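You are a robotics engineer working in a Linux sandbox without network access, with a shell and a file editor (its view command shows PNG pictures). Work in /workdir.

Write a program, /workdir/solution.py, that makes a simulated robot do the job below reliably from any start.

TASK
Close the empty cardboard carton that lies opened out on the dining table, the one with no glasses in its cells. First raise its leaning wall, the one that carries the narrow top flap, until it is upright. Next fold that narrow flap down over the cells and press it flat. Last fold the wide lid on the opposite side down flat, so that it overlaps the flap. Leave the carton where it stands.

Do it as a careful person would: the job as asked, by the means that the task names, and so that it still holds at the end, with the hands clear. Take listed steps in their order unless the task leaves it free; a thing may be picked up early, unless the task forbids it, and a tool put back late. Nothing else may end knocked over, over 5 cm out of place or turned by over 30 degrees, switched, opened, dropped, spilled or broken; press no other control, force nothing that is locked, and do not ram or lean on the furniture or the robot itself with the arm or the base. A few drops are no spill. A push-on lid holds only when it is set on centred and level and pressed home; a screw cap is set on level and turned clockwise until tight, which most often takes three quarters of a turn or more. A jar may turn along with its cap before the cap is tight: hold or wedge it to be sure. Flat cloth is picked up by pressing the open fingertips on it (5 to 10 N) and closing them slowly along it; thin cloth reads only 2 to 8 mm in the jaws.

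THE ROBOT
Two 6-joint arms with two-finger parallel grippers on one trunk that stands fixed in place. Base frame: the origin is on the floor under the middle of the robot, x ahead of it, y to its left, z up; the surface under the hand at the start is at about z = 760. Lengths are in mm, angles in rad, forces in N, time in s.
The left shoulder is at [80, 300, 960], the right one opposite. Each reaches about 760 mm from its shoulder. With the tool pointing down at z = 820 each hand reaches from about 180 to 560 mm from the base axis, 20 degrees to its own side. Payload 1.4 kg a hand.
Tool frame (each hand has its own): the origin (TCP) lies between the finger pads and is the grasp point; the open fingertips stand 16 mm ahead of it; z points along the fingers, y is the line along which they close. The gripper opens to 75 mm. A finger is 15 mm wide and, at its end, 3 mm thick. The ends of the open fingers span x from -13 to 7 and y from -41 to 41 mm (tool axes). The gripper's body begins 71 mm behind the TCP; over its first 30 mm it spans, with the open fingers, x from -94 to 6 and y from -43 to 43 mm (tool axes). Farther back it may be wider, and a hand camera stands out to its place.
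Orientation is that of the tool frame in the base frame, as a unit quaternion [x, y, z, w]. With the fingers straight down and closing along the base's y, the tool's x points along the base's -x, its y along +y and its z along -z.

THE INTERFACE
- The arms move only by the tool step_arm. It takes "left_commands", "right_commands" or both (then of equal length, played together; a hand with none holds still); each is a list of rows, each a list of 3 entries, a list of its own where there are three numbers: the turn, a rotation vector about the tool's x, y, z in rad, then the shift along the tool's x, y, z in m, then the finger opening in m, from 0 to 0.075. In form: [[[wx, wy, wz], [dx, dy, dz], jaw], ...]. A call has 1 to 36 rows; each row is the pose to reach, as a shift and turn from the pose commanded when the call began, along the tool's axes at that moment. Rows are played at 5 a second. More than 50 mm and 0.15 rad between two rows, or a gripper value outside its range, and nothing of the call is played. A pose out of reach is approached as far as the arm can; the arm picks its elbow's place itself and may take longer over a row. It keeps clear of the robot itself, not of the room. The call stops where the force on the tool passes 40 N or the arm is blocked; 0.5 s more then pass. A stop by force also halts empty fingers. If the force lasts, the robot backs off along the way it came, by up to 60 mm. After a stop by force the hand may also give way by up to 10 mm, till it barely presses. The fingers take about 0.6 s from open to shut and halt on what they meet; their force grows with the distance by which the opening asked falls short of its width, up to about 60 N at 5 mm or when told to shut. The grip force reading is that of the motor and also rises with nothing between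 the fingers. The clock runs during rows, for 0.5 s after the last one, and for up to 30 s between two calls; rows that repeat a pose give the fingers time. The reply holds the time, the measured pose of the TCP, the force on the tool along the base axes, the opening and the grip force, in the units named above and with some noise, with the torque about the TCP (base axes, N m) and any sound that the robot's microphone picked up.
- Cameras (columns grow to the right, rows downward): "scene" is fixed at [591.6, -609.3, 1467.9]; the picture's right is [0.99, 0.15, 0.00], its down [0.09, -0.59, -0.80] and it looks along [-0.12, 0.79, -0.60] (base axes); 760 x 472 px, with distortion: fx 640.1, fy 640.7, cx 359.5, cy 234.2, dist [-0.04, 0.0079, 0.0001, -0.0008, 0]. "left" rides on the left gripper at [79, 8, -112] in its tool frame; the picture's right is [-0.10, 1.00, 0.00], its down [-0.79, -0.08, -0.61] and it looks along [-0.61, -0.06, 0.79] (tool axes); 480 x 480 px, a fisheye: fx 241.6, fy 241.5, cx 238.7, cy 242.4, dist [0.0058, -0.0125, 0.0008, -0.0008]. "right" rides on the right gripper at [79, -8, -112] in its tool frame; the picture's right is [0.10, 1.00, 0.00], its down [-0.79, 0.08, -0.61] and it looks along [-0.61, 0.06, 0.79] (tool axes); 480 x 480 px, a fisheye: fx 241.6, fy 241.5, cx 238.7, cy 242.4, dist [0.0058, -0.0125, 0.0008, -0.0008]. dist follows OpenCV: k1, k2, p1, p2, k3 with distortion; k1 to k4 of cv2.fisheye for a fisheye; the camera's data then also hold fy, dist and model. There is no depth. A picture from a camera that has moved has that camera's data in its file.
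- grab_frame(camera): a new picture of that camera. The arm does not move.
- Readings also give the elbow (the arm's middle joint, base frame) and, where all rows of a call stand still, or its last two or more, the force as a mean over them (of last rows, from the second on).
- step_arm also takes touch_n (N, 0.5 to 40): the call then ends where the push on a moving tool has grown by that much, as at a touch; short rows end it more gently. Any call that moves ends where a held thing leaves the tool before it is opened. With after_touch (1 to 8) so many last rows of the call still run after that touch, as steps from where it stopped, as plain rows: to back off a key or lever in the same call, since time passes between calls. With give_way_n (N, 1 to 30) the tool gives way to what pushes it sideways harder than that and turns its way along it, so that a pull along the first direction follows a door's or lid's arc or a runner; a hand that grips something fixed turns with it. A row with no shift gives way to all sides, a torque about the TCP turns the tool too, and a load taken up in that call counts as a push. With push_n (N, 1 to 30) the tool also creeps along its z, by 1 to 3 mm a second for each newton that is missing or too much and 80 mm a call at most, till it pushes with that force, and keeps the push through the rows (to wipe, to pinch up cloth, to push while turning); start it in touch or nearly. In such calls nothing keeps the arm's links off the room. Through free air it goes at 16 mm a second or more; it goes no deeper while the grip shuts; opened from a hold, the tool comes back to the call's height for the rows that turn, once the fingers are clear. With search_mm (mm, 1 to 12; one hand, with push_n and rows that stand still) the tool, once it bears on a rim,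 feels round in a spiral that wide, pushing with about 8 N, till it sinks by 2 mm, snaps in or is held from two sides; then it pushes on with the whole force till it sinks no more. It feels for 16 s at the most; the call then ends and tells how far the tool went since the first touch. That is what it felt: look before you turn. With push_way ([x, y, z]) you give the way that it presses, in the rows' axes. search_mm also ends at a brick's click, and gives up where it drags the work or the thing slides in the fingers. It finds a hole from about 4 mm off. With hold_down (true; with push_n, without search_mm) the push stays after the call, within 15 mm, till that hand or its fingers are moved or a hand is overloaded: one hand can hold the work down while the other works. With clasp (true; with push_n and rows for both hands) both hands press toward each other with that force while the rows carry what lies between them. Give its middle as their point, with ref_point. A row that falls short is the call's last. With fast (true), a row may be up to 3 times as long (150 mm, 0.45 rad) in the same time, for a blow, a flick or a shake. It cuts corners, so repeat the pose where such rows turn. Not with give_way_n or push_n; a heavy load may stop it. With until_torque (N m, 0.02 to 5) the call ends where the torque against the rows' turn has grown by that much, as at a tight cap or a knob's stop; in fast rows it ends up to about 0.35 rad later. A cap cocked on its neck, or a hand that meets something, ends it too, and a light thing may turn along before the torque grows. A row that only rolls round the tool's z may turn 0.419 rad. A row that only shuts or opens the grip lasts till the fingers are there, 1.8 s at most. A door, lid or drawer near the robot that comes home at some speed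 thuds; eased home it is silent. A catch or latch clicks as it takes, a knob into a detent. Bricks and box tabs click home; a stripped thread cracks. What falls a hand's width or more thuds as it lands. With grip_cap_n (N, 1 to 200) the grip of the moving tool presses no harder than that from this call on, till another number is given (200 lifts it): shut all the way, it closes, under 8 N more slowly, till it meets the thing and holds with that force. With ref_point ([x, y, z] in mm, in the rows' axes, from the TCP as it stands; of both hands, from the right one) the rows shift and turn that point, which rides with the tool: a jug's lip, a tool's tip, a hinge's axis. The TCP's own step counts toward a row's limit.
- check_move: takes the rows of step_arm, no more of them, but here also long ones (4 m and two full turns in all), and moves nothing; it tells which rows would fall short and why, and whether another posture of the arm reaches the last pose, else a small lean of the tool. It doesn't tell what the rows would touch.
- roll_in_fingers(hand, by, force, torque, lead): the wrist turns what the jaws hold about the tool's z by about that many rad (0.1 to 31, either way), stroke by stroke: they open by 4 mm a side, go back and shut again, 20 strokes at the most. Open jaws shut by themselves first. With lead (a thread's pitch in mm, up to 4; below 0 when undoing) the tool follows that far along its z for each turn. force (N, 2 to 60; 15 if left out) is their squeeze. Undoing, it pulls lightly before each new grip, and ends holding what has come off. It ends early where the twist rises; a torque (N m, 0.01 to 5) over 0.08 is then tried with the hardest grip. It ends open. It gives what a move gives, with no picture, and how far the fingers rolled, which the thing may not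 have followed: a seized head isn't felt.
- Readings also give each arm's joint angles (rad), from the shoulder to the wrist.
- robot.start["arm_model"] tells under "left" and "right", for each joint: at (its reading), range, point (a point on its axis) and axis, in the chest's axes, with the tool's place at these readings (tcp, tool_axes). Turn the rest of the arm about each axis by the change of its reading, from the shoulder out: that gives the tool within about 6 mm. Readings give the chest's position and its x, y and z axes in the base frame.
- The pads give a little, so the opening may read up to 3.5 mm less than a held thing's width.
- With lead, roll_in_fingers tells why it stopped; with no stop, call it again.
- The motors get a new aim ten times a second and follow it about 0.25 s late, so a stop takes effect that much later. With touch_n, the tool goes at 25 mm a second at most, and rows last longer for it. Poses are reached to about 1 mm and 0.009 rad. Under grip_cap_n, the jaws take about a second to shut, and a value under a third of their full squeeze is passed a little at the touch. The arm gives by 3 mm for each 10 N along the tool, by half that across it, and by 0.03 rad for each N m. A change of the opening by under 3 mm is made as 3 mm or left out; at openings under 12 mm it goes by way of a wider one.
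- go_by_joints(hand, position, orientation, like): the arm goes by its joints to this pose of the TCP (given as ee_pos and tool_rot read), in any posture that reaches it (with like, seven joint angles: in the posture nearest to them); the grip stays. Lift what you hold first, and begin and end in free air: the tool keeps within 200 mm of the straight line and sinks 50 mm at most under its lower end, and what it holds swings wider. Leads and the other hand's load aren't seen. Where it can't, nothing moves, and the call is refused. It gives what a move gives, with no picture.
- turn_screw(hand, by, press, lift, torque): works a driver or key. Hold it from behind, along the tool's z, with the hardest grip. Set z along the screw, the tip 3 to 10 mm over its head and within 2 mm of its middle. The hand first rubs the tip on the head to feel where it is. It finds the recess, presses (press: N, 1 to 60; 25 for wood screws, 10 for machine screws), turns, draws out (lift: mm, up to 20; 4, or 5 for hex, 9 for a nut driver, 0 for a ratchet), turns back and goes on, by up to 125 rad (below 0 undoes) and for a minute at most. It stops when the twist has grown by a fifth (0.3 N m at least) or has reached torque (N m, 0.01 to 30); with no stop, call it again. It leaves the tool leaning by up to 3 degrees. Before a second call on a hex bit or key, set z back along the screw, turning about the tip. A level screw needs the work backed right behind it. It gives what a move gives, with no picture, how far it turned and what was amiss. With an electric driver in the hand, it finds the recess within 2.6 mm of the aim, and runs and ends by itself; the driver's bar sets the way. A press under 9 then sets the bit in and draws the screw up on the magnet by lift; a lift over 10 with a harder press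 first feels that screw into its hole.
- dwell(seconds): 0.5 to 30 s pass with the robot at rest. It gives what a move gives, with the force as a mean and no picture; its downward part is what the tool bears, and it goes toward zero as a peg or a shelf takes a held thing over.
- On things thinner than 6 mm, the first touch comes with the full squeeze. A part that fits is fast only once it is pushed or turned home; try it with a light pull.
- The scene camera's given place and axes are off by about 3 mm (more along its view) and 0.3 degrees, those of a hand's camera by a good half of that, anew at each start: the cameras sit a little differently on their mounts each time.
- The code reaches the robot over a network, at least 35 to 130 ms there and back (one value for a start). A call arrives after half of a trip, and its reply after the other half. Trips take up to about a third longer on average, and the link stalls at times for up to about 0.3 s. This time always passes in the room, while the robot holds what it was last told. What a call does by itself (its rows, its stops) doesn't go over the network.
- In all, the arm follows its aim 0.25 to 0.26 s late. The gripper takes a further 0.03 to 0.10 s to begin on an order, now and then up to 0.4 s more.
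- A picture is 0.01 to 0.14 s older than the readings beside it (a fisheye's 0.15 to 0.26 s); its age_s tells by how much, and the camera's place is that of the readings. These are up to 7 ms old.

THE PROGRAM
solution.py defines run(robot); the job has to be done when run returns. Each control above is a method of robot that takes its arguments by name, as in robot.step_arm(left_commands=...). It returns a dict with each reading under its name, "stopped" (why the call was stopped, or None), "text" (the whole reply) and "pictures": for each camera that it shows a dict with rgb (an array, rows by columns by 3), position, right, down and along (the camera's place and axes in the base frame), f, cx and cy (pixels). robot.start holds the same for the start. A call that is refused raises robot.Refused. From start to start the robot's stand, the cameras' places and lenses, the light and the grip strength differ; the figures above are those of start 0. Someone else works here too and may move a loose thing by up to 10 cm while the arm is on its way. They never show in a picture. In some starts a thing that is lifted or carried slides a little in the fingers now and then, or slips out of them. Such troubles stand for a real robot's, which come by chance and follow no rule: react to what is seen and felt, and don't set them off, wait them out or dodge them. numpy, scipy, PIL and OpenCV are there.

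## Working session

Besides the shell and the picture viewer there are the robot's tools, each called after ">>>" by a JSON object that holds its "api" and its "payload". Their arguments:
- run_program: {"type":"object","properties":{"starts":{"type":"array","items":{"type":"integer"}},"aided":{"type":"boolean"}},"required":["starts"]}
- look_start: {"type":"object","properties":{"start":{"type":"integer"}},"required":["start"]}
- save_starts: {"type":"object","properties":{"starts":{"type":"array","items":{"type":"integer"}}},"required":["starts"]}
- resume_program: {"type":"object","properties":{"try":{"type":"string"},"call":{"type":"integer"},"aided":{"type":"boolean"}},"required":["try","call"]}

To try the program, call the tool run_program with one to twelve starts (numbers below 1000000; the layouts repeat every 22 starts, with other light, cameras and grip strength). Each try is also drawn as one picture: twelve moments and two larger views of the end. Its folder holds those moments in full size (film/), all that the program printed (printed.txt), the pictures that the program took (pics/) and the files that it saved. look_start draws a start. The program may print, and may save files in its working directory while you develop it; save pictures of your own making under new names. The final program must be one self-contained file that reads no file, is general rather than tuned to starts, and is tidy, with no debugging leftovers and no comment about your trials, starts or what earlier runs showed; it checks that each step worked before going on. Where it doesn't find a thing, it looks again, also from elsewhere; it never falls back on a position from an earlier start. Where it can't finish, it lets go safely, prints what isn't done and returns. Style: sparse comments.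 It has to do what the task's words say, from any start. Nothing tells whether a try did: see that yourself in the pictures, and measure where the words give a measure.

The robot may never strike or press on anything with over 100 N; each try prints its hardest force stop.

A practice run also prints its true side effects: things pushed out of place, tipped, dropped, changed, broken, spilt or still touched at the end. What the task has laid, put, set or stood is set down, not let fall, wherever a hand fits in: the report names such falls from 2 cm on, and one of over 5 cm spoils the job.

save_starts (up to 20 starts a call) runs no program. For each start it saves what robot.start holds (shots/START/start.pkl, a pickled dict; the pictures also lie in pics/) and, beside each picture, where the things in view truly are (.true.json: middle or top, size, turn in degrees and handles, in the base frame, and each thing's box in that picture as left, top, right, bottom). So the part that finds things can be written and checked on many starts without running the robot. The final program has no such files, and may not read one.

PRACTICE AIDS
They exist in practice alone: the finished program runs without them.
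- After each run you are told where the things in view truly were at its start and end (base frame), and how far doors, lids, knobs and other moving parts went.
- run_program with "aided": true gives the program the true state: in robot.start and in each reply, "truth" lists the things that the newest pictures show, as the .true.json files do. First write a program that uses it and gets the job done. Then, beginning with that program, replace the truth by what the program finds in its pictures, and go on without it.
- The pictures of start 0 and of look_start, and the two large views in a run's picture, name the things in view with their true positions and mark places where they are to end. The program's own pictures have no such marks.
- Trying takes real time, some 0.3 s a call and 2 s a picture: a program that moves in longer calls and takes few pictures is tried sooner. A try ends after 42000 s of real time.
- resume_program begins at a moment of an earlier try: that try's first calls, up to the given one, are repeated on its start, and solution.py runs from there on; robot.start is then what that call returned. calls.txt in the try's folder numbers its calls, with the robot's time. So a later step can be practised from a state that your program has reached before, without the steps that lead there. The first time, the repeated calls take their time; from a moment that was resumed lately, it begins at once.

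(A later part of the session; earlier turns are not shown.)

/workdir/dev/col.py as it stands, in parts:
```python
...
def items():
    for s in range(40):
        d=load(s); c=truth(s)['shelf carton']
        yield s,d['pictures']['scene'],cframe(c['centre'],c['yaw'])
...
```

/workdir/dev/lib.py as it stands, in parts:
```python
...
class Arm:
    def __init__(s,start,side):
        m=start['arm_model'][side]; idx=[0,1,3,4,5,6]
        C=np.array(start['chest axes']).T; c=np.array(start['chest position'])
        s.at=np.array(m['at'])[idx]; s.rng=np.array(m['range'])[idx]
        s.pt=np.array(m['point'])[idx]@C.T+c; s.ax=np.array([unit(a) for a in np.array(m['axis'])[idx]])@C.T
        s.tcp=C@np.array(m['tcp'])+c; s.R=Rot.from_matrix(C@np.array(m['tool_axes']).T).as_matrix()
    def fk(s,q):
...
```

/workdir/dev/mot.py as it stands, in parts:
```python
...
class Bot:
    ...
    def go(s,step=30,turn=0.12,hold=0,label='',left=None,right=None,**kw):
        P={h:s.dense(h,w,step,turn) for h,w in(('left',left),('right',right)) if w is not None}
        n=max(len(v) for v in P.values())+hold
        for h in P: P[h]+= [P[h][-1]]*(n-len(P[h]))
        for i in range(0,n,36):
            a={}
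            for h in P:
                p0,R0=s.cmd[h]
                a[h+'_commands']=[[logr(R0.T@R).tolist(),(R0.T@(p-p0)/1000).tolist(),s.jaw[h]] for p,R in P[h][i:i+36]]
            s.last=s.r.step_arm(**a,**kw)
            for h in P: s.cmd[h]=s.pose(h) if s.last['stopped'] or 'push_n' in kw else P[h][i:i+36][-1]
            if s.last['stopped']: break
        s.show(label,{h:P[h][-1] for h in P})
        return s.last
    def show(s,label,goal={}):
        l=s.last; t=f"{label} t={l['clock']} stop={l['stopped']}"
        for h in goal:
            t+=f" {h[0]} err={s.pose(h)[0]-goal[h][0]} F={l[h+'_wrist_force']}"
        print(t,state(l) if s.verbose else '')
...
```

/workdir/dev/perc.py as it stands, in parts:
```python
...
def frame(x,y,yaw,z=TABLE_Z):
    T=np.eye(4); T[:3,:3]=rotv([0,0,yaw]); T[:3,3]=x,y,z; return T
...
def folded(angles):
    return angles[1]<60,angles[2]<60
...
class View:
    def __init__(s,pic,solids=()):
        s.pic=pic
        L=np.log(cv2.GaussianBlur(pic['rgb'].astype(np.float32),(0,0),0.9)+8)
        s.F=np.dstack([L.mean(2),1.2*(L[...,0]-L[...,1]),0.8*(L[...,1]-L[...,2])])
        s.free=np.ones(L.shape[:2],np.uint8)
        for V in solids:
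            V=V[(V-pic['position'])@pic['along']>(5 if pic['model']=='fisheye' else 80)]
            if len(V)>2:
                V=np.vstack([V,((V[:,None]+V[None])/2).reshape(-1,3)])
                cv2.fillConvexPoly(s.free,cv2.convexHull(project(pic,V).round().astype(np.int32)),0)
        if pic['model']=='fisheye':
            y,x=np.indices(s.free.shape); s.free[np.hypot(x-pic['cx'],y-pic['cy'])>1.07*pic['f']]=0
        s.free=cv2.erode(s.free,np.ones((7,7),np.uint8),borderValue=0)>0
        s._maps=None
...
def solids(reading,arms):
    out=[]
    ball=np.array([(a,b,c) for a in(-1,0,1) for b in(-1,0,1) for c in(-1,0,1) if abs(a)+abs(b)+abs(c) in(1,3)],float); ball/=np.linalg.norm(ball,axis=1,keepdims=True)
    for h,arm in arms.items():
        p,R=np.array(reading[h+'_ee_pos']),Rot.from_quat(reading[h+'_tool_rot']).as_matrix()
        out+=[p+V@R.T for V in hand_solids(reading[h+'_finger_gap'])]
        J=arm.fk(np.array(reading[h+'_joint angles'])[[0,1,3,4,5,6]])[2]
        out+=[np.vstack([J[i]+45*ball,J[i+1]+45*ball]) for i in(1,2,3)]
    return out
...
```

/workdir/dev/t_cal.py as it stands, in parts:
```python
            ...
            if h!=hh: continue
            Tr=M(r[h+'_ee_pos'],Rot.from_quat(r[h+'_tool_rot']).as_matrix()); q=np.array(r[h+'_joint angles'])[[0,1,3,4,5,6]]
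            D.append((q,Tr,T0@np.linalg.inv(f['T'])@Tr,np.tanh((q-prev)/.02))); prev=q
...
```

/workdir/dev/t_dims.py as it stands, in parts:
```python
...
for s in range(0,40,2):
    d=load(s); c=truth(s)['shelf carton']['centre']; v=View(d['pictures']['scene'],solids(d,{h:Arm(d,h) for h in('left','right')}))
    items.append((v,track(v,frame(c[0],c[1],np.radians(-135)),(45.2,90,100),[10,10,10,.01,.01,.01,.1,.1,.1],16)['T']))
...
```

```bash
cd /workdir/dev; cat > core.py <<'EOF'
"""Close the opened-out carton: raise its wall, fold the narrow flap, fold the wide lid.

The carton is too light to stay put by itself, so one hand always holds it while the other folds.
Carton frame: origin under its middle, u along the hinges, v from the leaning wall to the lid, z up.
Lengths are in mm; hinge angles are in degrees, 0 when shut.
"""
import copy

import cv2
import numpy as np
from scipy.spatial.transform import Rotation

HANDS = ("left", "right")
TABLE_Z = 760.0
UP = np.array([0.0, 0.0, 1.0])

HALF, RIM, DIVIDER = 104.0, 65.5, 27.0
WALL_HINGE, LID_HINGE = np.array([-82.0, 2.0]), np.array([82.0, 70.0])
WALL_WIDTH, FLAP_WIDTH, TUCK_WIDTH, LID_WIDTH = 65.5, 53.0, 20.0, 126.0
CROSS_WALLS = (-103.0, -51.5, 0.0, 51.5, 103.0)
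WALL, FLAP, LID = range(3)
STEPS = ("raise the wall", "fold the flap", "fold the lid")
OPENED_OUT, WIDEST = (45.0, 90.0, 100.0), (90.0, 100.0, 100.0)
SHUT_WITHIN = 3.0

TIP = 16.0
STRADDLE = 0.03
PINCH_N, PRESS_N = 15, 7.0
TRAVEL_Z = 225.0
DIRECTIONS = 12


class Trouble(Exception):
    pass


# Geometry

def unit(v):
    return np.asarray(v, float) / np.linalg.norm(v)


def heading(degrees):
    return np.array([np.cos(np.radians(degrees)), np.sin(np.radians(degrees))])


def turn(vector):
    return cv2.Rodrigues(np.asarray(vector, float))[0]


def turn_vector(R):
    return Rotation.from_matrix(R).as_rotvec()


def pose(p, R):
    T = np.eye(4)
    T[:3, :3], T[:3, 3] = R, p
    return T


def twist(x):
    return pose(x[:3], turn(x[3:6]))


def between(A, B):
    D = np.linalg.inv(A) @ B
    return np.r_[D[:3, 3], turn_vector(D[:3, :3])]


def apply(T, points):
    return np.asarray(points, float) @ T[:3, :3].T + T[:3, 3]


def shifted(T, by):
    return pose(T[:3, 3] + by, T[:3, :3])


def turned_about(point, vector):
    R = turn(vector)
    return pose(point - R @ point, R)


def standing(x, y, z, yaw):
    return pose((x, y, z), turn(yaw * UP))


def tool_axes(azimuth, dip, roll):
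    z = np.r_[heading(azimuth) * heading(dip)[0], -heading(dip)[1]]
    y = np.r_[heading(azimuth + 90), 0]
    return np.c_[np.cross(y, z), y, z] @ turn(np.radians(roll) * UP)


def read_pose(reading, hand):
    return pose(reading[hand + "_ee_pos"], Rotation.from_quat(reading[hand + "_tool_rot"]).as_matrix())


def read_joints(reading, hand):
    return np.array(reading[hand + "_joint angles"])[Arm.JOINTS]


class Arm:
    JOINTS = [0, 1, 3, 4, 5, 6]

    def __init__(self, start, hand):
        model = start["arm_model"][hand]
        chest = pose(start["chest position"], Rotation.from_matrix(np.transpose(start["chest axes"])).as_matrix())
        self.at = np.array(model["at"])[self.JOINTS]
        self.low, self.high = np.array(model["range"])[self.JOINTS].T
        self.points = apply(chest, model["point"])[self.JOINTS]
        self.axes = np.array([chest[:3, :3] @ unit(model["axis"][i]) for i in self.JOINTS])
        self.tool = chest @ pose(model["tcp"], Rotation.from_matrix(np.transpose(model["tool_axes"])).as_matrix())

    def chain(self, q):
        T, points, axes = np.eye(4), [], []
        for point, axis, angle in zip(self.points, self.axes, q - self.at):
            points.append(apply(T, point))
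            axes.append(T[:3, :3] @ axis)
            T = T @ turned_about(point, axis * angle)
        return T @ self.tool, np.array(points), np.array(axes)

    def place(self, q):
        return self.chain(q)[0]

    def solve(self, goal, offsets):
        """Joint readings that truly put the tool at goal, or None."""
        q = self.at.copy()
        for _ in range(80):
            T, points, axes = self.chain(q + offsets)
            error = np.r_[goal[:3, 3] - T[:3, 3], 200 * turn_vector(goal[:3, :3] @ T[:3, :3].T)]
            if np.linalg.norm(error) < 0.1:
                return q
            J = np.vstack([np.cross(axes, T[:3, 3] - points).T, 200 * axes.T])
            step = np.linalg.solve(J.T @ J + 100 * np.eye(6), J.T @ error)
            q = np.clip(q + step * min(1, 0.4 / np.abs(step).max()), self.low + 0.05, self.high - 0.05)
        return None


def robot_hulls(reading, arms):
    def box(xs, ys, zs):
        return np.array([(x, y, z) for x in xs for y in ys for z in zs], float)

    ball = 45 * np.vstack([np.eye(3), -np.eye(3), box((-1, 1), (-1, 1), (-1, 1)) / np.sqrt(3)])
    hulls = []
    for hand, arm in arms.items():
        inner = reading[hand + "_finger_gap"] / 2
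        parts = [box((-96, 10), (-48, 48), (-70, -104)), box((-78, -10), (-34, 34), (-104, -215))]
        for side in (-1, 1):
            slices = (((-8, 8), 3, (TIP,)), ((-50, 9), 22, (-40,)), ((-88, 10), 24, (-58, -70)))
            parts.append(np.vstack([box(xs, (side * inner, side * (inner + thick)), zs) for xs, thick, zs in slices]))
        hulls += [apply(read_pose(reading, hand), part) for part in parts]
        joints = arm.chain(read_joints(reading, hand))[1]
        hulls += [np.vstack([joints[i] + ball, joints[i + 1] + ball]) for i in (1, 2, 3)]
    return hulls


# The carton's shape

def profile(angles):
    """(v, z) of the wall's top, the flap's edge, the tuck's edge and the lid's edge."""
    wall, flap, lid = angles
    crease = WALL_HINGE + WALL_WIDTH * heading(90 + wall)
    lip = crease + FLAP_WIDTH * heading(wall + flap)
    return crease, lip, lip + TUCK_WIDTH * heading(wall + flap - 90), LID_HINGE + LID_WIDTH * heading(180 - lid)


def panels(angles):
    crease, lip, tuck, brim = profile(angles)
    spans = [(WALL_HINGE, crease), (crease, lip), (lip, tuck), ((82, 0), LID_HINGE), (LID_HINGE, brim),
             ((DIVIDER, 0), (DIVIDER, RIM)), ((-82, 1), (82, 1))]
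    along = [((-HALF, *a), (2 * HALF, 0, 0), (0, *np.subtract(b, a))) for a, b in spans]
    return np.array(along + [((u, -78, 0), (0, 158, 0), (0, 0, RIM)) for u in CROSS_WALLS], float)


def outline(angles):
    """Points on the edges, their directions, and which lie on a cut rim (a bright line, not a step)."""
    crease, lip, _, brim = profile(angles)
    lines = [((u, -76, RIM), (u, 78, RIM), 16, True) for u in CROSS_WALLS]
    lines.append(((-101, DIVIDER, RIM), (101, DIVIDER, RIM), 20, True))
    for side in (-1, 1):
        lines.append(((side * 53, -78, RIM), (side * 101, -78, RIM), 5, True))
        ends = [((-79, RIM), (-79, 0), 6), ((-79, 0), (83, 0), 16), ((83, 0), (83, 70), 7),
                (LID_HINGE, brim, 14), (WALL_HINGE, crease, 7), (crease, lip, 7)]
        lines += [((side * HALF, *a), (side * HALF, *b), count, False) for a, b, count in ends]
    long_edges = (lip, brim, (83, 0), (-82.5, 0), crease, (83, 70.5))
    lines += [((-HALF, *a), (HALF, *a), 20, False) for a in long_edges]
    a, b, count, rim = (np.array(column) for column in zip(*lines))
    share = np.concatenate([(np.arange(n) + 0.5) / n for n in count])
    a, span = np.repeat(a, count, 0), np.repeat(b - a, count, 0)
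    return a + share[:, None] * span, span / np.linalg.norm(span, axis=1, keepdims=True), np.repeat(rim, count)


def visible(points, eye, angles):
    seen = np.ones(len(points), bool)
    # The last two lines of the outline are creases, which show only when folded.
    seen[-40:-20], seen[-20:] = angles[FLAP] < 60, angles[LID] < 60
    rays = eye - points
    for corner, e, f in panels(angles):
        normal = unit(np.cross(e, f))
        gap = (corner - points) @ normal
        t = gap / (rays @ normal + 1e-9)
        hit = points + t[:, None] * rays - corner
        s, r = hit @ e / (e @ e), hit @ f / (f @ f)
        seen &= ~((t > 0) & (np.abs(gap) > 1.6) & (s > 0) & (s < 1) & (r > 0) & (r < 1))
    return seen


# Pictures

class View:
    """One picture, with the robot masked out, against which the carton's outline is matched."""

    def __init__(self, camera, picture, reading, arms):
        self.camera, self.picture = camera, picture
        self.joints = read_joints(reading, camera) if camera in HANDS else None
        self.eye = np.array(picture["position"], float)
        self.axes = np.array([picture[k] for k in ("right", "down", "along")], float)
        self.fisheye = picture.get("model") == "fisheye"
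        log = np.log(cv2.GaussianBlur(picture["rgb"].astype(np.float32), (0, 0), 0.9) + 8)
        red, yellow = log[..., 0] - log[..., 1], log[..., 1] - log[..., 2]
        self.features = np.dstack([log.mean(2), 1.2 * red, 0.8 * yellow])
        self.last = np.array(red.shape[::-1]) - 1
        self.free = self.unobstructed(robot_hulls(reading, arms))
        red, yellow = (cv2.GaussianBlur(c, (0, 0), 1.2) for c in (red, yellow))
        self.card = (red > -0.03) & (red < 0.42) & (yellow > 0.1) & (yellow > red - 0.07) & self.free
        self.evidence = self.edge_maps()

    def project(self, points):
        p = self.picture
        x, y, z = np.moveaxis((points - self.eye) @ self.axes.T, -1, 0)
        k = p.get("dist", np.zeros(5))
        if self.fisheye:
            r = np.hypot(x, y) + 1e-9
            t = np.arctan2(r, z)
            scale = t * np.polyval([k[3], k[2], k[1], k[0], 1], t * t) / r
            a, b = x * scale, y * scale
        else:
            x, y = x / np.maximum(z, 1e-3), y / np.maximum(z, 1e-3)
            r2 = np.minimum(x * x + y * y, 4)
            scale = np.polyval([k[4], k[1], k[0], 1], r2)
            a = x * scale + 2 * k[2] * x * y + k[3] * (r2 + 2 * x * x)
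            b = y * scale + 2 * k[3] * x * y + k[2] * (r2 + 2 * y * y)
        return np.clip(np.stack([p["cx"] + p["f"] * a, p["cy"] + p.get("fy", p["f"]) * b], -1), -9999, 9999)

    def ray(self, pixel):
        d = self.axes[2]
        for _ in range(10):
            miss = (pixel - self.project(self.eye + d)) / self.picture["f"]
            d = unit(d + miss @ self.axes[:2] * (d @ self.axes[2]))
        return d

    def unobstructed(self, hulls):
        free = np.ones(self.features.shape[:2], np.uint8)
        for points in hulls:
            points = points[(points - self.eye) @ self.axes[2] > (5 if self.fisheye else 80)]
            if len(points) > 2:
                pixels = self.project(((points[:, None] + points) / 2).reshape(-1, 3))
                cv2.fillConvexPoly(free, cv2.convexHull(pixels.round().astype(np.int32)), 0)
        if self.fisheye:
            y, x = np.indices(free.shape)
            free[np.hypot(x - self.picture["cx"], y - self.picture["cy"]) > 1.07 * self.picture["f"]] = 0
        return cv2.erode(free, np.ones((7, 7), np.uint8), borderValue=0) > 0

    def edge_maps(self):
        """Evidence for a step and for a bright line, by direction; zero where nothing can be seen."""
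        gy, gx = np.gradient(cv2.GaussianBlur(self.features, (0, 0), 0.6), axis=(0, 1))
        hxy, hxx = np.gradient(gx[..., 0])
        hyy = np.gradient(gy[..., 0], axis=0)
        near_card = 0.3 + 0.7 * cv2.dilate(self.card.astype(np.float32), np.ones((7, 7)))
        maps = np.zeros((2, DIRECTIONS) + self.free.shape, np.float32)
        for i in range(DIRECTIONS):
            c, s = heading(180 * i / DIRECTIONS).astype(np.float32)
            step, step_along = np.square(gx * c + gy * s).sum(2), np.square(gy * c - gx * s).sum(2)
            line = np.maximum(0, -(hxx * c * c + 2 * hxy * c * s + hyy * s * s)) ** 2
            line_along = (hxx * s * s - 2 * hxy * c * s + hyy * c * c) ** 2
            both = step / (step + 9 * step_along + 0.04 ** 2), line / (line + 25 * line_along + 0.03 ** 2)
            for kind, m in enumerate(both):
                m = cv2.dilate(cv2.GaussianBlur(m * near_card, (0, 0), 1.0), np.ones((3, 3)))
                maps[kind, i] = (cv2.GaussianBlur(m, (0, 0), 1.5) - 0.15) * self.free
        return maps

    def edges(self, T, angles):
        """Indices, pixels, normals and kinds of the outline points that face the camera."""
        points, directions, rim = outline(angles)
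        world = apply(T, points)
        pixels = self.project(world)
        tangents = self.project(apply(T, points + directions)) - pixels
        length, distance = np.linalg.norm(tangents, axis=1), np.linalg.norm(world - self.eye, axis=1)
        seen = visible(points, apply(np.linalg.inv(T), self.eye), angles)
        seen &= ((world - self.eye) @ self.axes[2] > 0.3 * distance) & (length * distance > 0.25 * self.picture["f"])
        normals = tangents[seen, ::-1] * (-1, 1) / length[seen, None]
        return np.flatnonzero(seen), pixels[seen], normals, rim[seen]

    def is_free(self, pixels):
        x, y = np.clip(pixels.round().astype(int), 0, self.last).T
        return self.free[y, x]

    def slide(self, T, angles, reach, stride=2):
        """Best evidence for the outline shifted by up to reach pixels, and that shift."""
        _, pixels, normals, rim = self.edges(T, angles)
        way = np.round(np.arctan2(normals[:, 1], normals[:, 0]) * DIRECTIONS / np.pi).astype(int) % DIRECTIONS
        shifts = np.arange(-reach, reach + 1, stride)
        x, y = np.clip(pixels.round().astype(int)[:, None] + shifts[:, None], 0, self.last).transpose(2, 0, 1)
        score = self.evidence[rim.astype(int)[:, None, None], way[:, None, None], y[:, :, None], x[:, None]].sum(0)
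        row, column = np.unravel_index(score.argmax(), score.shape)
        return score[row, column], shifts[[column, row]]

    def offsets(self, pixels, normals, rim, reach):
        """How far along each normal the matching edge lies, and how clear it is."""
        d = np.arange(-reach - 3, reach + 3.1, 0.5)
        cut = 0
        for aside in (-2, 0, 2):
            grid = (pixels + aside * normals[:, ::-1] * (-1, 1))[:, None] + d[:, None] * normals[:, None]
            cut = cut + cv2.remap(self.features, grid.astype(np.float32), None, cv2.INTER_CUBIC,
                                  borderMode=cv2.BORDER_REPLICATE) / 3
        step = np.linalg.norm(cut[:, 8:-4] - cut[:, 4:-8], axis=2)
        flanks = np.sort([cut[:, 12:, 0], cut[:, :-12, 0]], axis=0)
        response = np.where(rim[:, None], cut[:, 6:-6, 0] - 0.3 * flanks[0] - 0.7 * flanks[1], step)
        before, middle, after, d = response[:, :-2], response[:, 1:-1], response[:, 2:], d[7:-7]
        gain = np.maximum(middle, 0) * (middle >= after) * (middle > before)
        gain = gain / (gain + 0.15) * np.exp(-(d / reach) ** 2)
        best = np.arange(len(pixels)), gain.argmax(1)
        a, b, c = before[best], middle[best], after[best]
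        fine = np.clip(0.25 * (a - c) / (a - 2 * b + c - 1e-9), -0.5, 0.5)
        return d[best[1]] + fine, np.clip((b - 0.03) / 0.07, 0, 1) * (gain[best] > 0)

    def fit(self, T, angles, spread, guess):
        """Refine a guessed twist of T and change of the angles, whose prior covariance is spread."""
        x, prior = np.r_[guess, 0, 0, 0], np.linalg.inv(spread)
        nudges = np.diag([0.1] * 3 + [0.001] * 3 + [0.1] * 3)
        for reach in (8, 6, 4, 3, 2.5, 2.5):
            found = self.edges(T @ twist(x), angles + x[6:])
            index, pixels, normals, rim = (a[self.is_free(found[1])] for a in found)
            if len(index) < 25:
                return None
            offset, clarity = self.offsets(pixels, normals, rim, reach)
            moved = [self.project(apply(T @ twist(y), outline(angles + y[6:])[0][index])) for y in x + nudges]
            J = ((moved - pixels) * normals).sum(2).T / nudges.diagonal()
            change = np.zeros(9)
            for scale in (0.6, 0.6, 0.3, 0.3, 0.3, 0.3):
                weight = clarity / (1 + ((offset - J @ change) / (reach * scale)) ** 2) ** 2 / 4
                information = J.T @ (weight[:, None] * J) + prior
                change = np.linalg.solve(information, J.T @ (weight * offset) - prior @ x)
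            x = x + change
        hits = clarity * (np.abs(offset - J @ change) < 1.5)
        surprise = x @ prior @ x
        return dict(x=x, spread=np.linalg.inv(information), share=hits.mean(), surprise=surprise, count=len(hits),
                    score=(hits - 0.55).sum() - 0.5 * surprise)

    def track(self, T, angles, spread):
        """Fit the outline near where it is expected."""
        guesses = [np.zeros(6)]
        pixels = self.edges(T, angles)[1]
        pixels = pixels[self.is_free(pixels)]
        if len(pixels) < 25:
            return None
        middle = np.median(pixels, axis=0)
        sight, slid = self.ray(middle), []
        wide = np.trace(spread[3:6, 3:6]) > 0.03 ** 2
        for spin in (-0.04, 0, 0.04) if wide else (0,):
            for depth in (-12, 0, 12) if wide else (0,):
                tried = shifted(turned_about(self.eye, spin * sight) @ T, depth * sight)
                score, shift = self.slide(tried, angles, 44 if wide else 20)
                slid.append((score, turned_about(self.eye, np.cross(sight, self.ray(middle + shift))) @ tried))
        guesses += [between(T, tried) for _, tried in sorted(slid, key=lambda s: -s[0])[:2]]
        fits = [self.fit(T, angles, spread, guess) for guess in guesses]
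        return max(filter(None, fits), key=lambda f: f["score"], default=None)

    def search(self, angles):
        """Likely (x, y, z, yaw) of the carton anywhere within reach, best first."""
        card = cv2.blur(self.card.astype(np.float32), (31, 31))
        found = []
        for x in range(300, 801, 100):
            for y in range(-400, 401, 100):
                middle = np.array([x, y, TABLE_Z + 50])
                distance, pixel = np.linalg.norm(middle - self.eye), self.project(middle)
                i, j = np.clip(pixel.astype(int), 0, self.last)
                ahead = (middle - self.eye) @ self.axes[2] > 0.3 * distance
                if not ahead or np.abs(pixel - (i, j)).max() > 40 or card[j, i] < 0.15:
                    continue
                reach = min(75, int(66 * self.picture["f"] / distance))
                for yaw in np.radians(range(0, 360, 5)):
                    score, shift = self.slide(standing(x, y, TABLE_Z, yaw), angles, reach, 3)
                    found.append((score, pixel + shift, yaw))
        places = []
        for _, pixel, yaw in sorted(found, key=lambda f: -f[0])[:60]:
            d = self.ray(pixel)
            p = self.eye + d * (TABLE_Z + 50 - self.eye[2]) / min(d[2], -0.05)
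            if all(np.hypot(p[0] - a, p[1] - b) > 20 or np.cos(yaw - c) < 0.99 for a, b, _, c in places):
                places.append((p[0], p[1], TABLE_Z, yaw))
        return places[:5]


class Belief:
    """Kalman filter over the carton's place and hinges, the arms' joint offsets and the scene camera's error."""

    PLACE, ANGLES = slice(0, 4), slice(4, 7)
    ERRORS = {"left": slice(7, 13), "right": slice(13, 19), "scene": slice(19, 25)}

    def __init__(self, arms):
        self.arms, self.placed = arms, False
        self.x = np.r_[0, 0, TABLE_Z, 0, OPENED_OUT, np.zeros(18)]
        joints = np.radians([1, 1.5, 2, 2.5, 2.5, 2.5])
        self.P = np.diag(np.square(np.r_[1, 1, 4, 1, 4, 3, 4, joints, joints, 4, 4, 4, 0.006, 0.006, 0.006]))

    @property
    def carton(self):
        return standing(*self.x[self.PLACE])

    @property
    def angles(self):
        return self.x[self.ANGLES].copy()

    def offsets(self, hand):
        return self.x[self.ERRORS[hand]]

    def reset(self, i, value, sigma):
        self.P[i], self.P[:, i] = 0, 0
        self.x[i], self.P[i, i] = value, sigma ** 2

    def set_angle(self, hinge, value):
        self.reset(self.ANGLES.start + hinge, value, 4)

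    def loosen(self, shift, yaw):
        self.P[[0, 1, 3], [0, 1, 3]] += np.square([shift, shift, yaw])

    def moved_to(self, place):
        other = copy.copy(self)
        other.x, other.P, other.placed = self.x.copy(), self.P.copy(), True
        if place is not None:
            for i, sigma in ((0, 25), (1, 25), (3, 0.12)):
                other.reset(i, place[i], sigma)
        return other

    def apparent(self, view, x=None):
        """The carton's pose as it appears from where the camera is said to be."""
        x = self.x if x is None else x
        error = x[self.ERRORS[view.camera]]
        if view.joints is None:
            wrong = shifted(turned_about(view.eye, error[3:]), error[:3])
        else:
            arm = self.arms[view.camera]
            wrong = arm.place(view.joints) @ np.linalg.inv(arm.place(view.joints + error))
        return wrong @ standing(*x[self.PLACE])

    def absorb(self, view):
        """Match the outline in a view and, if it fits, learn from it. Returns the fit."""
        T = self.apparent(view)
        G = np.zeros((9, len(self.x)))
        G[:6] = np.transpose([between(T, self.apparent(view, y)) for y in self.x + 1e-4 * np.eye(len(self.x))]) / 1e-4
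        G[6:, self.ANGLES] = np.eye(3)
        play = (1.0, 0.001) if view.joints is None else (2.0, 0.007)
        lever = np.eye(9)
        lever[:3, 3:6] = np.cross(np.eye(3), apply(np.linalg.inv(T), view.eye))
        spread = G @ self.P @ G.T + lever @ np.diag(np.square(np.repeat([*play, 0.7], 3))) @ lever.T
        fit = view.track(T, self.angles, spread)
        if fit:
            fit["good"] = fit["share"] > 0.62 and fit["surprise"] < 45
            if fit["good"]:
                gain = self.P @ G.T @ np.linalg.inv(spread)
                self.x = self.x + gain @ fit["x"]
                self.P = self.P + gain @ (fit["spread"] - spread) @ gain.T
        return fit

    def scan(self, views, hinge):
        """The hinge's angle that the views support best, out of all it can take."""
        poses, angles = [self.apparent(view) for view in views], self.angles
        tried, scores = np.arange(0, WIDEST[hinge] + 6, 2.0), []
        for angles[hinge] in tried:
            scores.append(sum(view.slide(T, angles, 4)[0] for view, T in zip(views, poses)))
        return tried[np.argmax(scores)]


# The job

class Job:
    def __init__(self, robot):
        self.robot, self.reading = robot, robot.start
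        self.arms = {hand: Arm(robot.start, hand) for hand in HANDS}
        self.belief = Belief(self.arms)
        self.home = {hand: read_pose(robot.start, hand) for hand in HANDS}
        self.aim = dict(self.home)
        self.jaw = {hand: float(np.clip(robot.start[hand + "_finger_gap"] / 1000, 0, 0.075)) for hand in HANDS}
        self.front, self.side, self.end = "left", "right", 1
        self.engaged = set()
        self.done = [False] * 3

    # Moving

    def true_pose(self, hand):
        return self.arms[hand].place(read_joints(self.reading, hand) + self.belief.offsets(hand))

    def command_for(self, hand, goal):
        q = self.arms[hand].solve(goal, self.belief.offsets(hand))
        if q is None:
            raise Trouble(f"the {hand} hand can't reach the carton")
        return self.arms[hand].place(q)

    def play(self, paths, step=30.0, rest=2, **options):
        """Run through poses given in terms of the arms' own readings."""
        rows = {}
        for hand, path in paths.items():
            rows[hand] = []
            for A, B in zip([self.aim[hand]] + path, path):
                d = between(A, B)
                count = int(np.ceil(max(np.linalg.norm(d[:3]) / step, np.linalg.norm(d[3:]) / 0.12, 1e-3)))
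                rows[hand] += [A @ twist(d * (i + 1) / count) for i in range(count)]
        length = max(map(len, rows.values())) + rest
        for first in range(0, length, 36):
            commands = {}
            for hand, poses in rows.items():
                part = [poses[min(i, len(poses) - 1)] for i in range(first, min(first + 36, length))]
                steps = [between(self.aim[hand], T) for T in part]
                commands[hand + "_commands"] = [[d[3:].tolist(), (d[:3] / 1000).tolist(), self.jaw[hand]] for d in steps]
            self.reading = self.robot.step_arm(**commands, **options)
            for hand, poses in rows.items():
                self.aim[hand] = poses[min(first + 36, len(poses)) - 1]
            short = [hand for hand in rows if np.linalg.norm(between(self.aim[hand], read_pose(self.reading, hand))[:3]) > 30]
            if self.reading["stopped"] or short:
                for hand in rows:
                    self.aim[hand] = read_pose(self.reading, hand)
                raise Trouble(self.reading["stopped"] or f"the {short[0]} hand fell short of its aim")

    def move(self, paths, **options):
        """Run through true poses in the base frame."""
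        self.play({hand: [self.command_for(hand, T) for T in path] for hand, path in paths.items()}, **options)

    def settle(self, hand, goal, within=2.0):
        """Make up for the friction that stops the arm a little short."""
        for _ in range(4):
            miss = goal[:3, 3] - self.true_pose(hand)[:3, 3]
            if np.linalg.norm(miss) < within:
                return
            self.play({hand: [shifted(self.aim[hand], 0.8 * miss * min(1, 6 / np.linalg.norm(miss)))]}, step=4)

    def press(self, hand, way, force):
        """Push on in small steps till the hand stands still under that force."""
        for _ in range(8):
            before = read_pose(self.reading, hand)[:3, 3]
            self.play({hand: [shifted(self.aim[hand], 3 * way)]}, rest=3)
            advance = (read_pose(self.reading, hand)[:3, 3] - before) @ way
            push = -np.dot(self.reading[hand + "_wrist_force"], way)
            if push > 1.6 * force or (push > force and advance < 2):
                return

    def fingertip(self, point, axes):
        """The tool's pose with its fingertips at a point of the carton; u counts toward the side hand."""
        azimuth, dip, roll = axes
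        R = tool_axes(90 + self.end * (azimuth - 90), dip, self.end * roll)
        return self.belief.carton @ pose(np.multiply(point, (self.end, 1, 1)) - TIP * R[:, 2], R)

    def poses(self, hand, points, azimuths, dips, roll):
        """Poses at these fingertip points, in the first listed attitude that reaches them all."""
        for dip in dips:
            for azimuth in azimuths:
                goals = [self.fingertip(point, (azimuth, dip, roll)) for point in points]
                if all(self.arms[hand].solve(goal, self.belief.offsets(hand)) is not None for goal in goals):
                    return goals
        raise Trouble(f"the {hand} hand can't reach the carton")

    def let_go(self):
        for hand in sorted(self.engaged, key=lambda h: h == self.front):
            self.engaged.discard(hand)
            if self.jaw[hand] == 0 and self.reading[hand + "_finger_gap"] > 0.5:
                self.jaw[hand] = STRADDLE
                self.play({hand: [self.aim[hand]]}, rest=4)
            back = self.aim[hand] @ twist([0, 0, -85, 0, 0, 0])
            self.play({hand: [shifted(back, 10 * UP)]}, step=15, rest=0)

    def travel(self, goals):
        """Go to true poses over the top of the open carton."""
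        paths = {}
        for hand, goal in goals.items():
            here = self.true_pose(hand)
            ends = [shifted(T, max(0, TABLE_Z + TRAVEL_Z - T[2, 3]) * UP) for T in (here, goal)]
            paths[hand] = [T for T in ends if self.arms[hand].solve(T, self.belief.offsets(hand)) is not None] + [goal]
        self.move(paths, step=40)

    # Looking

    def views(self, cameras):
        return [View(camera, self.robot.grab_frame(camera=camera)["pictures"][camera], self.reading, self.arms)
                for camera in cameras]

    def look(self, cameras, loose=False):
        """Update the belief; a loose carton is also sought afresh. Returns the views that showed it."""
        views = self.views(cameras)
        places = [None] if self.belief.placed else []
        best = None
        for source in (views if loose else []) + [None]:
            if source is not None:
                places += source.search(self.belief.angles)
            for place in places:
                belief = self.belief.moved_to(place)
                fits = [belief.absorb(view) for view in views]
                good = [(view, fit) for view, fit in zip(views, fits) if fit and fit["good"]]
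                score = sum(fit["score"] for _, fit in good) + (15 if place is None else 0)
                sure = good and len(good) == sum(map(bool, fits)) and max(fit["share"] for _, fit in good) > 0.8
                if good and (best is None or score > best[0]):
                    best = score, belief, [view for view, _ in good], sure
            places = []
            if best and best[3]:
                break
        if best is None or best[0] < 20:
            return []
        self.belief = best[1]
        return best[2]

    def measure(self, hinges, cameras):
        """Read the hinges' angles from fresh pictures."""
        views = self.views(cameras)
        for _ in range(2):
            belief = self.belief.moved_to(None)
            fits = [belief.absorb(view) for view in views]
            usable = [view for view, fit in zip(views, fits) if fit]
            scanned = {hinge: belief.scan(usable, hinge) for hinge in hinges} if usable else {}
            wrong = {hinge: angle for hinge, angle in scanned.items() if abs(angle - belief.angles[hinge]) > 8}
            if not wrong and any(fit and fit["good"] for fit in fits):
                self.belief = belief
                return belief.angles
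            for hinge, angle in wrong.items():
                self.belief.set_angle(hinge, angle)
            self.belief.loosen(8, 0.05)
        raise Trouble("the pictures don't show how the carton stands")

    def find(self):
        if self.look(["scene"], loose=True):
            return
        for x, y, azimuth in ((330, 220, 40), (420, 300, 60), (380, 330, 0), (300, 130, 10)):
            self.travel({hand: pose((x, sign * y, TABLE_Z + 270), tool_axes(-sign * azimuth, 75, 0))
                         for hand, sign in zip(HANDS, (1, -1))})
            if self.look(["scene", *HANDS], loose=True):
                return
        raise Trouble("the carton is nowhere to be seen")

    def survey(self):
        """Share out the roles and look at the carton from close by with both hands."""
        for _ in range(4):
            before = self.belief.carton
            shoulders = {hand: apply(np.linalg.inv(before), arm.points[0]) for hand, arm in self.arms.items()}
            self.front, self.side = sorted(HANDS, key=lambda hand: shoulders[hand][1])
            self.end = 1 if shoulders[self.side][0] > shoulders[self.front][0] else -1
            self.travel({self.front: self.poses(self.front, [(10, -170, 165)], (90, 70, 110), (45, 35, 55), -90)[0],
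                         self.side: self.poses(self.side, [(165, 15, 175)], (180, 165, 195), (65, 55, 45, 35), 0)[0]})
            if len(self.look(["scene", self.side, self.front], loose=True)) < 2:
                self.travel(self.home)
                self.find()
            elif np.linalg.norm(between(before, self.belief.carton)[:2]) < 25:
                return
        raise Trouble("the carton can't be made out from close by")

    # Handling

    def pinch_poses(self):
        return self.poses(self.side, [(70, DIVIDER, 105), (67, DIVIDER, 49)], (180,), (50, 56, 45, 62, 40), 0)

    def hold_by_divider(self):
        self.jaw[self.side], self.jaw[self.front] = STRADDLE, 0.0
        self.engaged |= set(HANDS)
        before = self.belief.carton
        waiting = self.poses(self.front, [(30, -205, 135)], (90, 75, 105), (24, 30, 36, 45), -90)
        self.move({self.side: self.pinch_poses()[:1], self.front: waiting}, step=20)
        seen = self.look(["scene", self.side, self.front], loose=True)
        if not seen or np.linalg.norm(between(before, self.belief.carton)[:2]) > 15:
            raise Trouble("the carton has moved")
        self.move({self.side: self.pinch_poses()}, step=8)
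        self.belief.loosen(1, 0.005)
        if not self.look([self.side]):
            raise Trouble("the carton isn't under the fingers")
        self.settle(self.side, self.pinch_poses()[1])
        self.jaw[self.side] = 0.0
        self.play({self.side: [self.aim[self.side]]}, rest=3, grip_cap_n=PINCH_N)
        if not 0.5 < self.reading[self.side + "_finger_gap"] < 6:
            raise Trouble("the fingers missed the divider")
        self.belief.loosen(3, 0.02)

    @staticmethod
    def arc(u, hinge, radius, first, last):
        """Fingertip points just behind a panel that swings from one heading to another."""
        lag = 4 * np.sign(first - last)
        return [(u, *(hinge + radius * heading(a) + lag * heading(a + 90)))
                for a in np.linspace(first, last, int(abs(first - last) / 7) + 2)]

    def raise_wall(self):
        lean = self.belief.angles[WALL]
        sweep = self.arc(30, WALL_HINGE, 54, 90 + min(lean + 12, 62), 90)
        outside = (30, profile(self.belief.angles)[1][0] - 30, max(sweep[0][2], 38))
        path = self.poses(self.front, [(30, outside[1] - 10, 110), outside, *sweep], (90, 75, 105, 60, 120), (22, 27, 33, 40), -90)
        self.move({self.front: path[:3]}, step=15, rest=0)
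        self.move({self.front: path[3:]}, step=4)
        self.press(self.front, self.belief.carton[:3, 1], 0.7 * PRESS_N)
        self.move({self.front: [self.fingertip((30, -120, 65), (90, 25, -90)), *self.flap_poses([(30, -150, 140)])]}, step=12)

    def flap_poses(self, points):
        return self.poses(self.front, points, (90, 75, 105, 60, 120), (35, 42, 28), -90)

    def fold_flap(self):
        crease = profile((0, 0, 0))[0]
        sweep = self.arc(30, crease, 38, min(self.belief.angles[FLAP] + 35, 130), 0)
        path = self.flap_poses([(30, -125, 115), *sweep, (15, -75, 125)])
        self.move({self.front: path[:2]}, step=15, rest=0)
        self.move({self.front: path[2:-1]}, step=4)
        self.press(self.front, -UP, PRESS_N)
        self.move({self.front: [shifted(path[-2], 20 * UP), path[-1]]}, step=10)

    def hold_by_flap(self):
        self.jaw[self.front] = 0.0
        self.engaged.add(self.front)
        above, near = self.flap_poses([(15, -66, 100), (15, -66, 76)])
        self.move({self.front: [above, near]}, step=10)
        self.settle(self.front, near, within=3)
        self.press(self.front, -UP, PRESS_N)

    def fold_lid(self):
        sweep = self.arc(60, LID_HINGE, 98, 180 - min(self.belief.angles[LID] + 22, 122), 180)
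        self.jaw[self.side] = STRADDLE
        self.play({self.side: [self.aim[self.side]]}, rest=3)
        self.move({self.side: [shifted(self.true_pose(self.side), 55 * UP)]}, step=10, rest=0)
        self.jaw[self.side] = 0.0
        round_lid = [(160, 30, 160), (160, sweep[0][1] + 10, 175)]
        path = self.poses(self.side, round_lid + sweep, (200, 190, 180, 170), (40, 33, 47, 26), 0)
        self.move({self.side: path[:2]}, step=25)
        self.belief.loosen(2, 0.01)
        self.measure([LID], [self.side])
        path = self.poses(self.side, sweep, (200, 190, 180, 170), (40, 33, 47, 26), 0)
        self.move({self.side: path[:1]}, step=15, rest=0)
        self.move({self.side: path[1:]}, step=7)
        self.press(self.side, -UP, PRESS_N)
        self.move({self.side: [shifted(path[-1], 25 * UP), *self.poses(self.side, [(150, 10, 130)], (180, 165, 195), (50, 40), 0)]}, step=15)

    def carry_out(self, hinge, step):
        for _ in range(3):
            step()
            self.belief.set_angle(hinge, 0)
            self.belief.loosen(3, 0.02)
            if self.measure([hinge], ["scene", self.side, self.front])[hinge] < SHUT_WITHIN:
                self.done[hinge] = True
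                return
        raise Trouble("it doesn't stay shut")

    def close_carton(self):
        self.find()
        self.survey()
        self.hold_by_divider()
        self.measure([WALL, FLAP, LID], ["scene", self.side, self.front])
        self.carry_out(WALL, self.raise_wall)
        self.carry_out(FLAP, self.fold_flap)
        self.hold_by_flap()
        self.carry_out(LID, self.fold_lid)
        self.let_go()
        self.measure([WALL, FLAP, LID], ["scene", self.side, self.front])


def run(robot):
    job = Job(robot)
    try:
        job.close_carton()
    except Trouble as why:
        print("Trouble", why)
    job.let_go()
    job.travel(job.home)
EOF
cat > wrap.py <<'EOF'
import sys,pickle,os,time; sys.path.insert(0,'/workdir/dev')
import numpy as np, core
np.set_printoptions(precision=1,suppress=True,linewidth=250)
def tr(l):
    T=l.get('truth')
    if not T: return None
    if isinstance(T,dict): T=T['things']
    return {t['name']:t for t in T}
def state(l):
    T=tr(l)
    if not T or 'shelf carton' not in T: return ''
    c=T['shelf carton']
    return f"| {c['centre'][0]:.0f},{c['centre'][1]:.0f},{c['centre'][2]:.0f} {c['yaw']:.0f} t{c['tilt']} "+' '.join(f"{T['shelf carton '+k]['now']}" for k in['front wall','top flap','lid','slotted tuck','back wall'] if 'shelf carton '+k in T)
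LOG=[]
def log(*a): LOG.append(' '.join(map(str,a)))
class Rec:
    def __init__(s,r): s.r=r; s.start=r.start; s.Refused=r.Refused; s.calls=[]
    def __getattr__(s,n):
        def f(**k):
            out=getattr(s.r,n)(**k); s.calls.append((n,k,out)); return out
        return f
def hook():
    J=core.Job; play=J.play
    def p(self,paths,*a,**k):
        who=[f.f_code.co_name for f in(sys._getframe(1),sys._getframe(2))]; who=who[1] if who[0]=='move' else who[0]
        try: play(self,paths,*a,**k)
        finally:
            l=self.reading; C=self.belief.carton; t=f"{l['clock']:.0f} {who}"
            for h in paths:
                T=np.linalg.inv(C)@self.true_pose(h)
                t+=f" {h[0]} tip{T[:3,3]+16*T[:3,2]} lag{(core.read_pose(l,h)[:3,3]-self.aim[h][:3,3])@C[:3,:3]} F{np.array(l[h+'_wrist_force'])@C[:3,:3]} g{l[h+'_finger_gap']}"
            log(t,l['stopped'] or '',state(l))
    J.play=p
    B=core.Belief; ab=B.absorb; sc=B.scan
    def a(self,view):
        f=ab(self,view)
        log('     fit',view.camera,f and 'n%d sh%.2f sur%.0f sc%.0f %s'%(f['count'],f['share'],f['surprise'],f['score'],'ok' if f['good'] else 'BAD'),self.x[:3],round(np.degrees(self.x[3])%360-360,1),self.angles); return f
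    def s(self,views,h):
        r=sc(self,views,h); log('     scan',h,r); return r
    B.absorb=a; B.scan=s
def run(robot,main=None):
    hook(); r=Rec(robot); t=time.process_time()
    try: (main or core.run)(r)
    finally:
        name='/workdir/dev/rec/%d_%d'%tuple(robot.start['pictures']['scene']['position'][:2]); os.makedirs('/workdir/dev/rec',exist_ok=True)
        pickle.dump((robot.start,r.calls),open(name+'.pkl','wb')); open(name+'.txt','w').write('\n'.join(LOG)+'\n'); print(name,'cpu',round(time.process_time()-t))
EOF
cat > ../solution.py <<'EOF'
import sys; sys.path.insert(0,'/workdir/dev')
from wrap import run
EOF
```

```text
(no output)
```

>>> {"api": "run_program", "payload": {"starts": [1], "aided": true}}

```text
start 1: the program ran to its end; ended at 128 s after 71 calls; force stops 0; side effects: none; picture: runs/009_start1/film.png
truly, at the start (base frame, mm): shelf carton front wall middle [449.0, 18.0, 785.0], turned to 45.2 degrees (shut 0.0, open 90.0); shelf carton top flap middle [419.0, 47.0, 827.0], turned to 90.0 degrees (shut 0.0, open 100.0); shelf carton lid middle [589.0, -122.0, 892.0], turned to 100.0 degrees (shut 0.0, open 100.0); round tray middle [516.0, -417.0, 772.0], turned -135.0 degrees; shelf carton slotted tuck middle [411.0, 56.0, 853.0], turned to 0.0 degrees (shut 0.0, open 80.0); shelf carton back wall middle [581.0, -114.0, 796.0], turned to 0.0 degrees (shut 0.0, open 90.0); shelf carton middle [523.0, -57.0, 793.0], turned -135.0 degrees; coaster middle [672.0, -601.0, 763.0], turned -135.0 degrees; index card middle [778.0, -495.0, 760.0], turned -131.0 degrees
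truly, at the end (base frame, mm): shelf carton front wall middle [466.0, -1.0, 795.0], turned to 5.5 degrees (shut 0.0, open 90.0); shelf carton top flap middle [483.0, -17.0, 830.0], turned to -0.0 degrees (shut 0.0, open 100.0); shelf carton lid middle [539.0, -74.0, 833.0], turned to 2.1 degrees (shut 0.0, open 100.0); round tray middle [516.0, -417.0, 772.0], turned -135.0 degrees; shelf carton back wall middle [584.0, -119.0, 796.0], turned to 0.0 degrees (shut 0.0, open 90.0); shelf carton middle [526.0, -61.0, 793.0], turned -135.0 degrees; shelf carton slotted tuck middle [502.0, -37.0, 822.0], turned to 0.1 degrees (shut 0.0, open 80.0); coaster middle [672.0, -601.0, 763.0], turned -135.0 degrees; index card middle [778.0, -495.0, 760.0], turned -131.0 degrees
truly, parts that move: shelf carton front wall turns from 0 (shut) to 90 (open) degrees: 45.2 at the start, -0 to 45.4 on the way, 5.5 at the end; shelf carton top flap turns from 0 (shut) to 100 (open) degrees: 90 at the start, -0 to 90.1 on the way, -0 at the end; shelf carton lid turns from 0 (shut) to 100 (open) degrees: 100 at the start, -0 to 100.5 on the way, 2.1 at the end; shelf carton slotted tuck turns from 0 (shut) to 80 (open) degrees: 0 at the start, 0 to 0.1 on the way, 0.1 at the end; shelf carton back wall turns from 0 (shut) to 90 (open) degrees: 0 at the start, 0 to 0.4 on the way, 0 at the end; table carton front wall turns from 0 (shut) to 90 (open) degrees: -0 at the start, -0 to -0 on the way, -0 at the end; table carton top flap turns from 0 (shut) to 100 (open) degrees: -0 at the start, -0 to -0 on the way, -0 at the end
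Trouble the right hand fell short of its aim
/workdir/dev/rec/926_93 cpu 18
```

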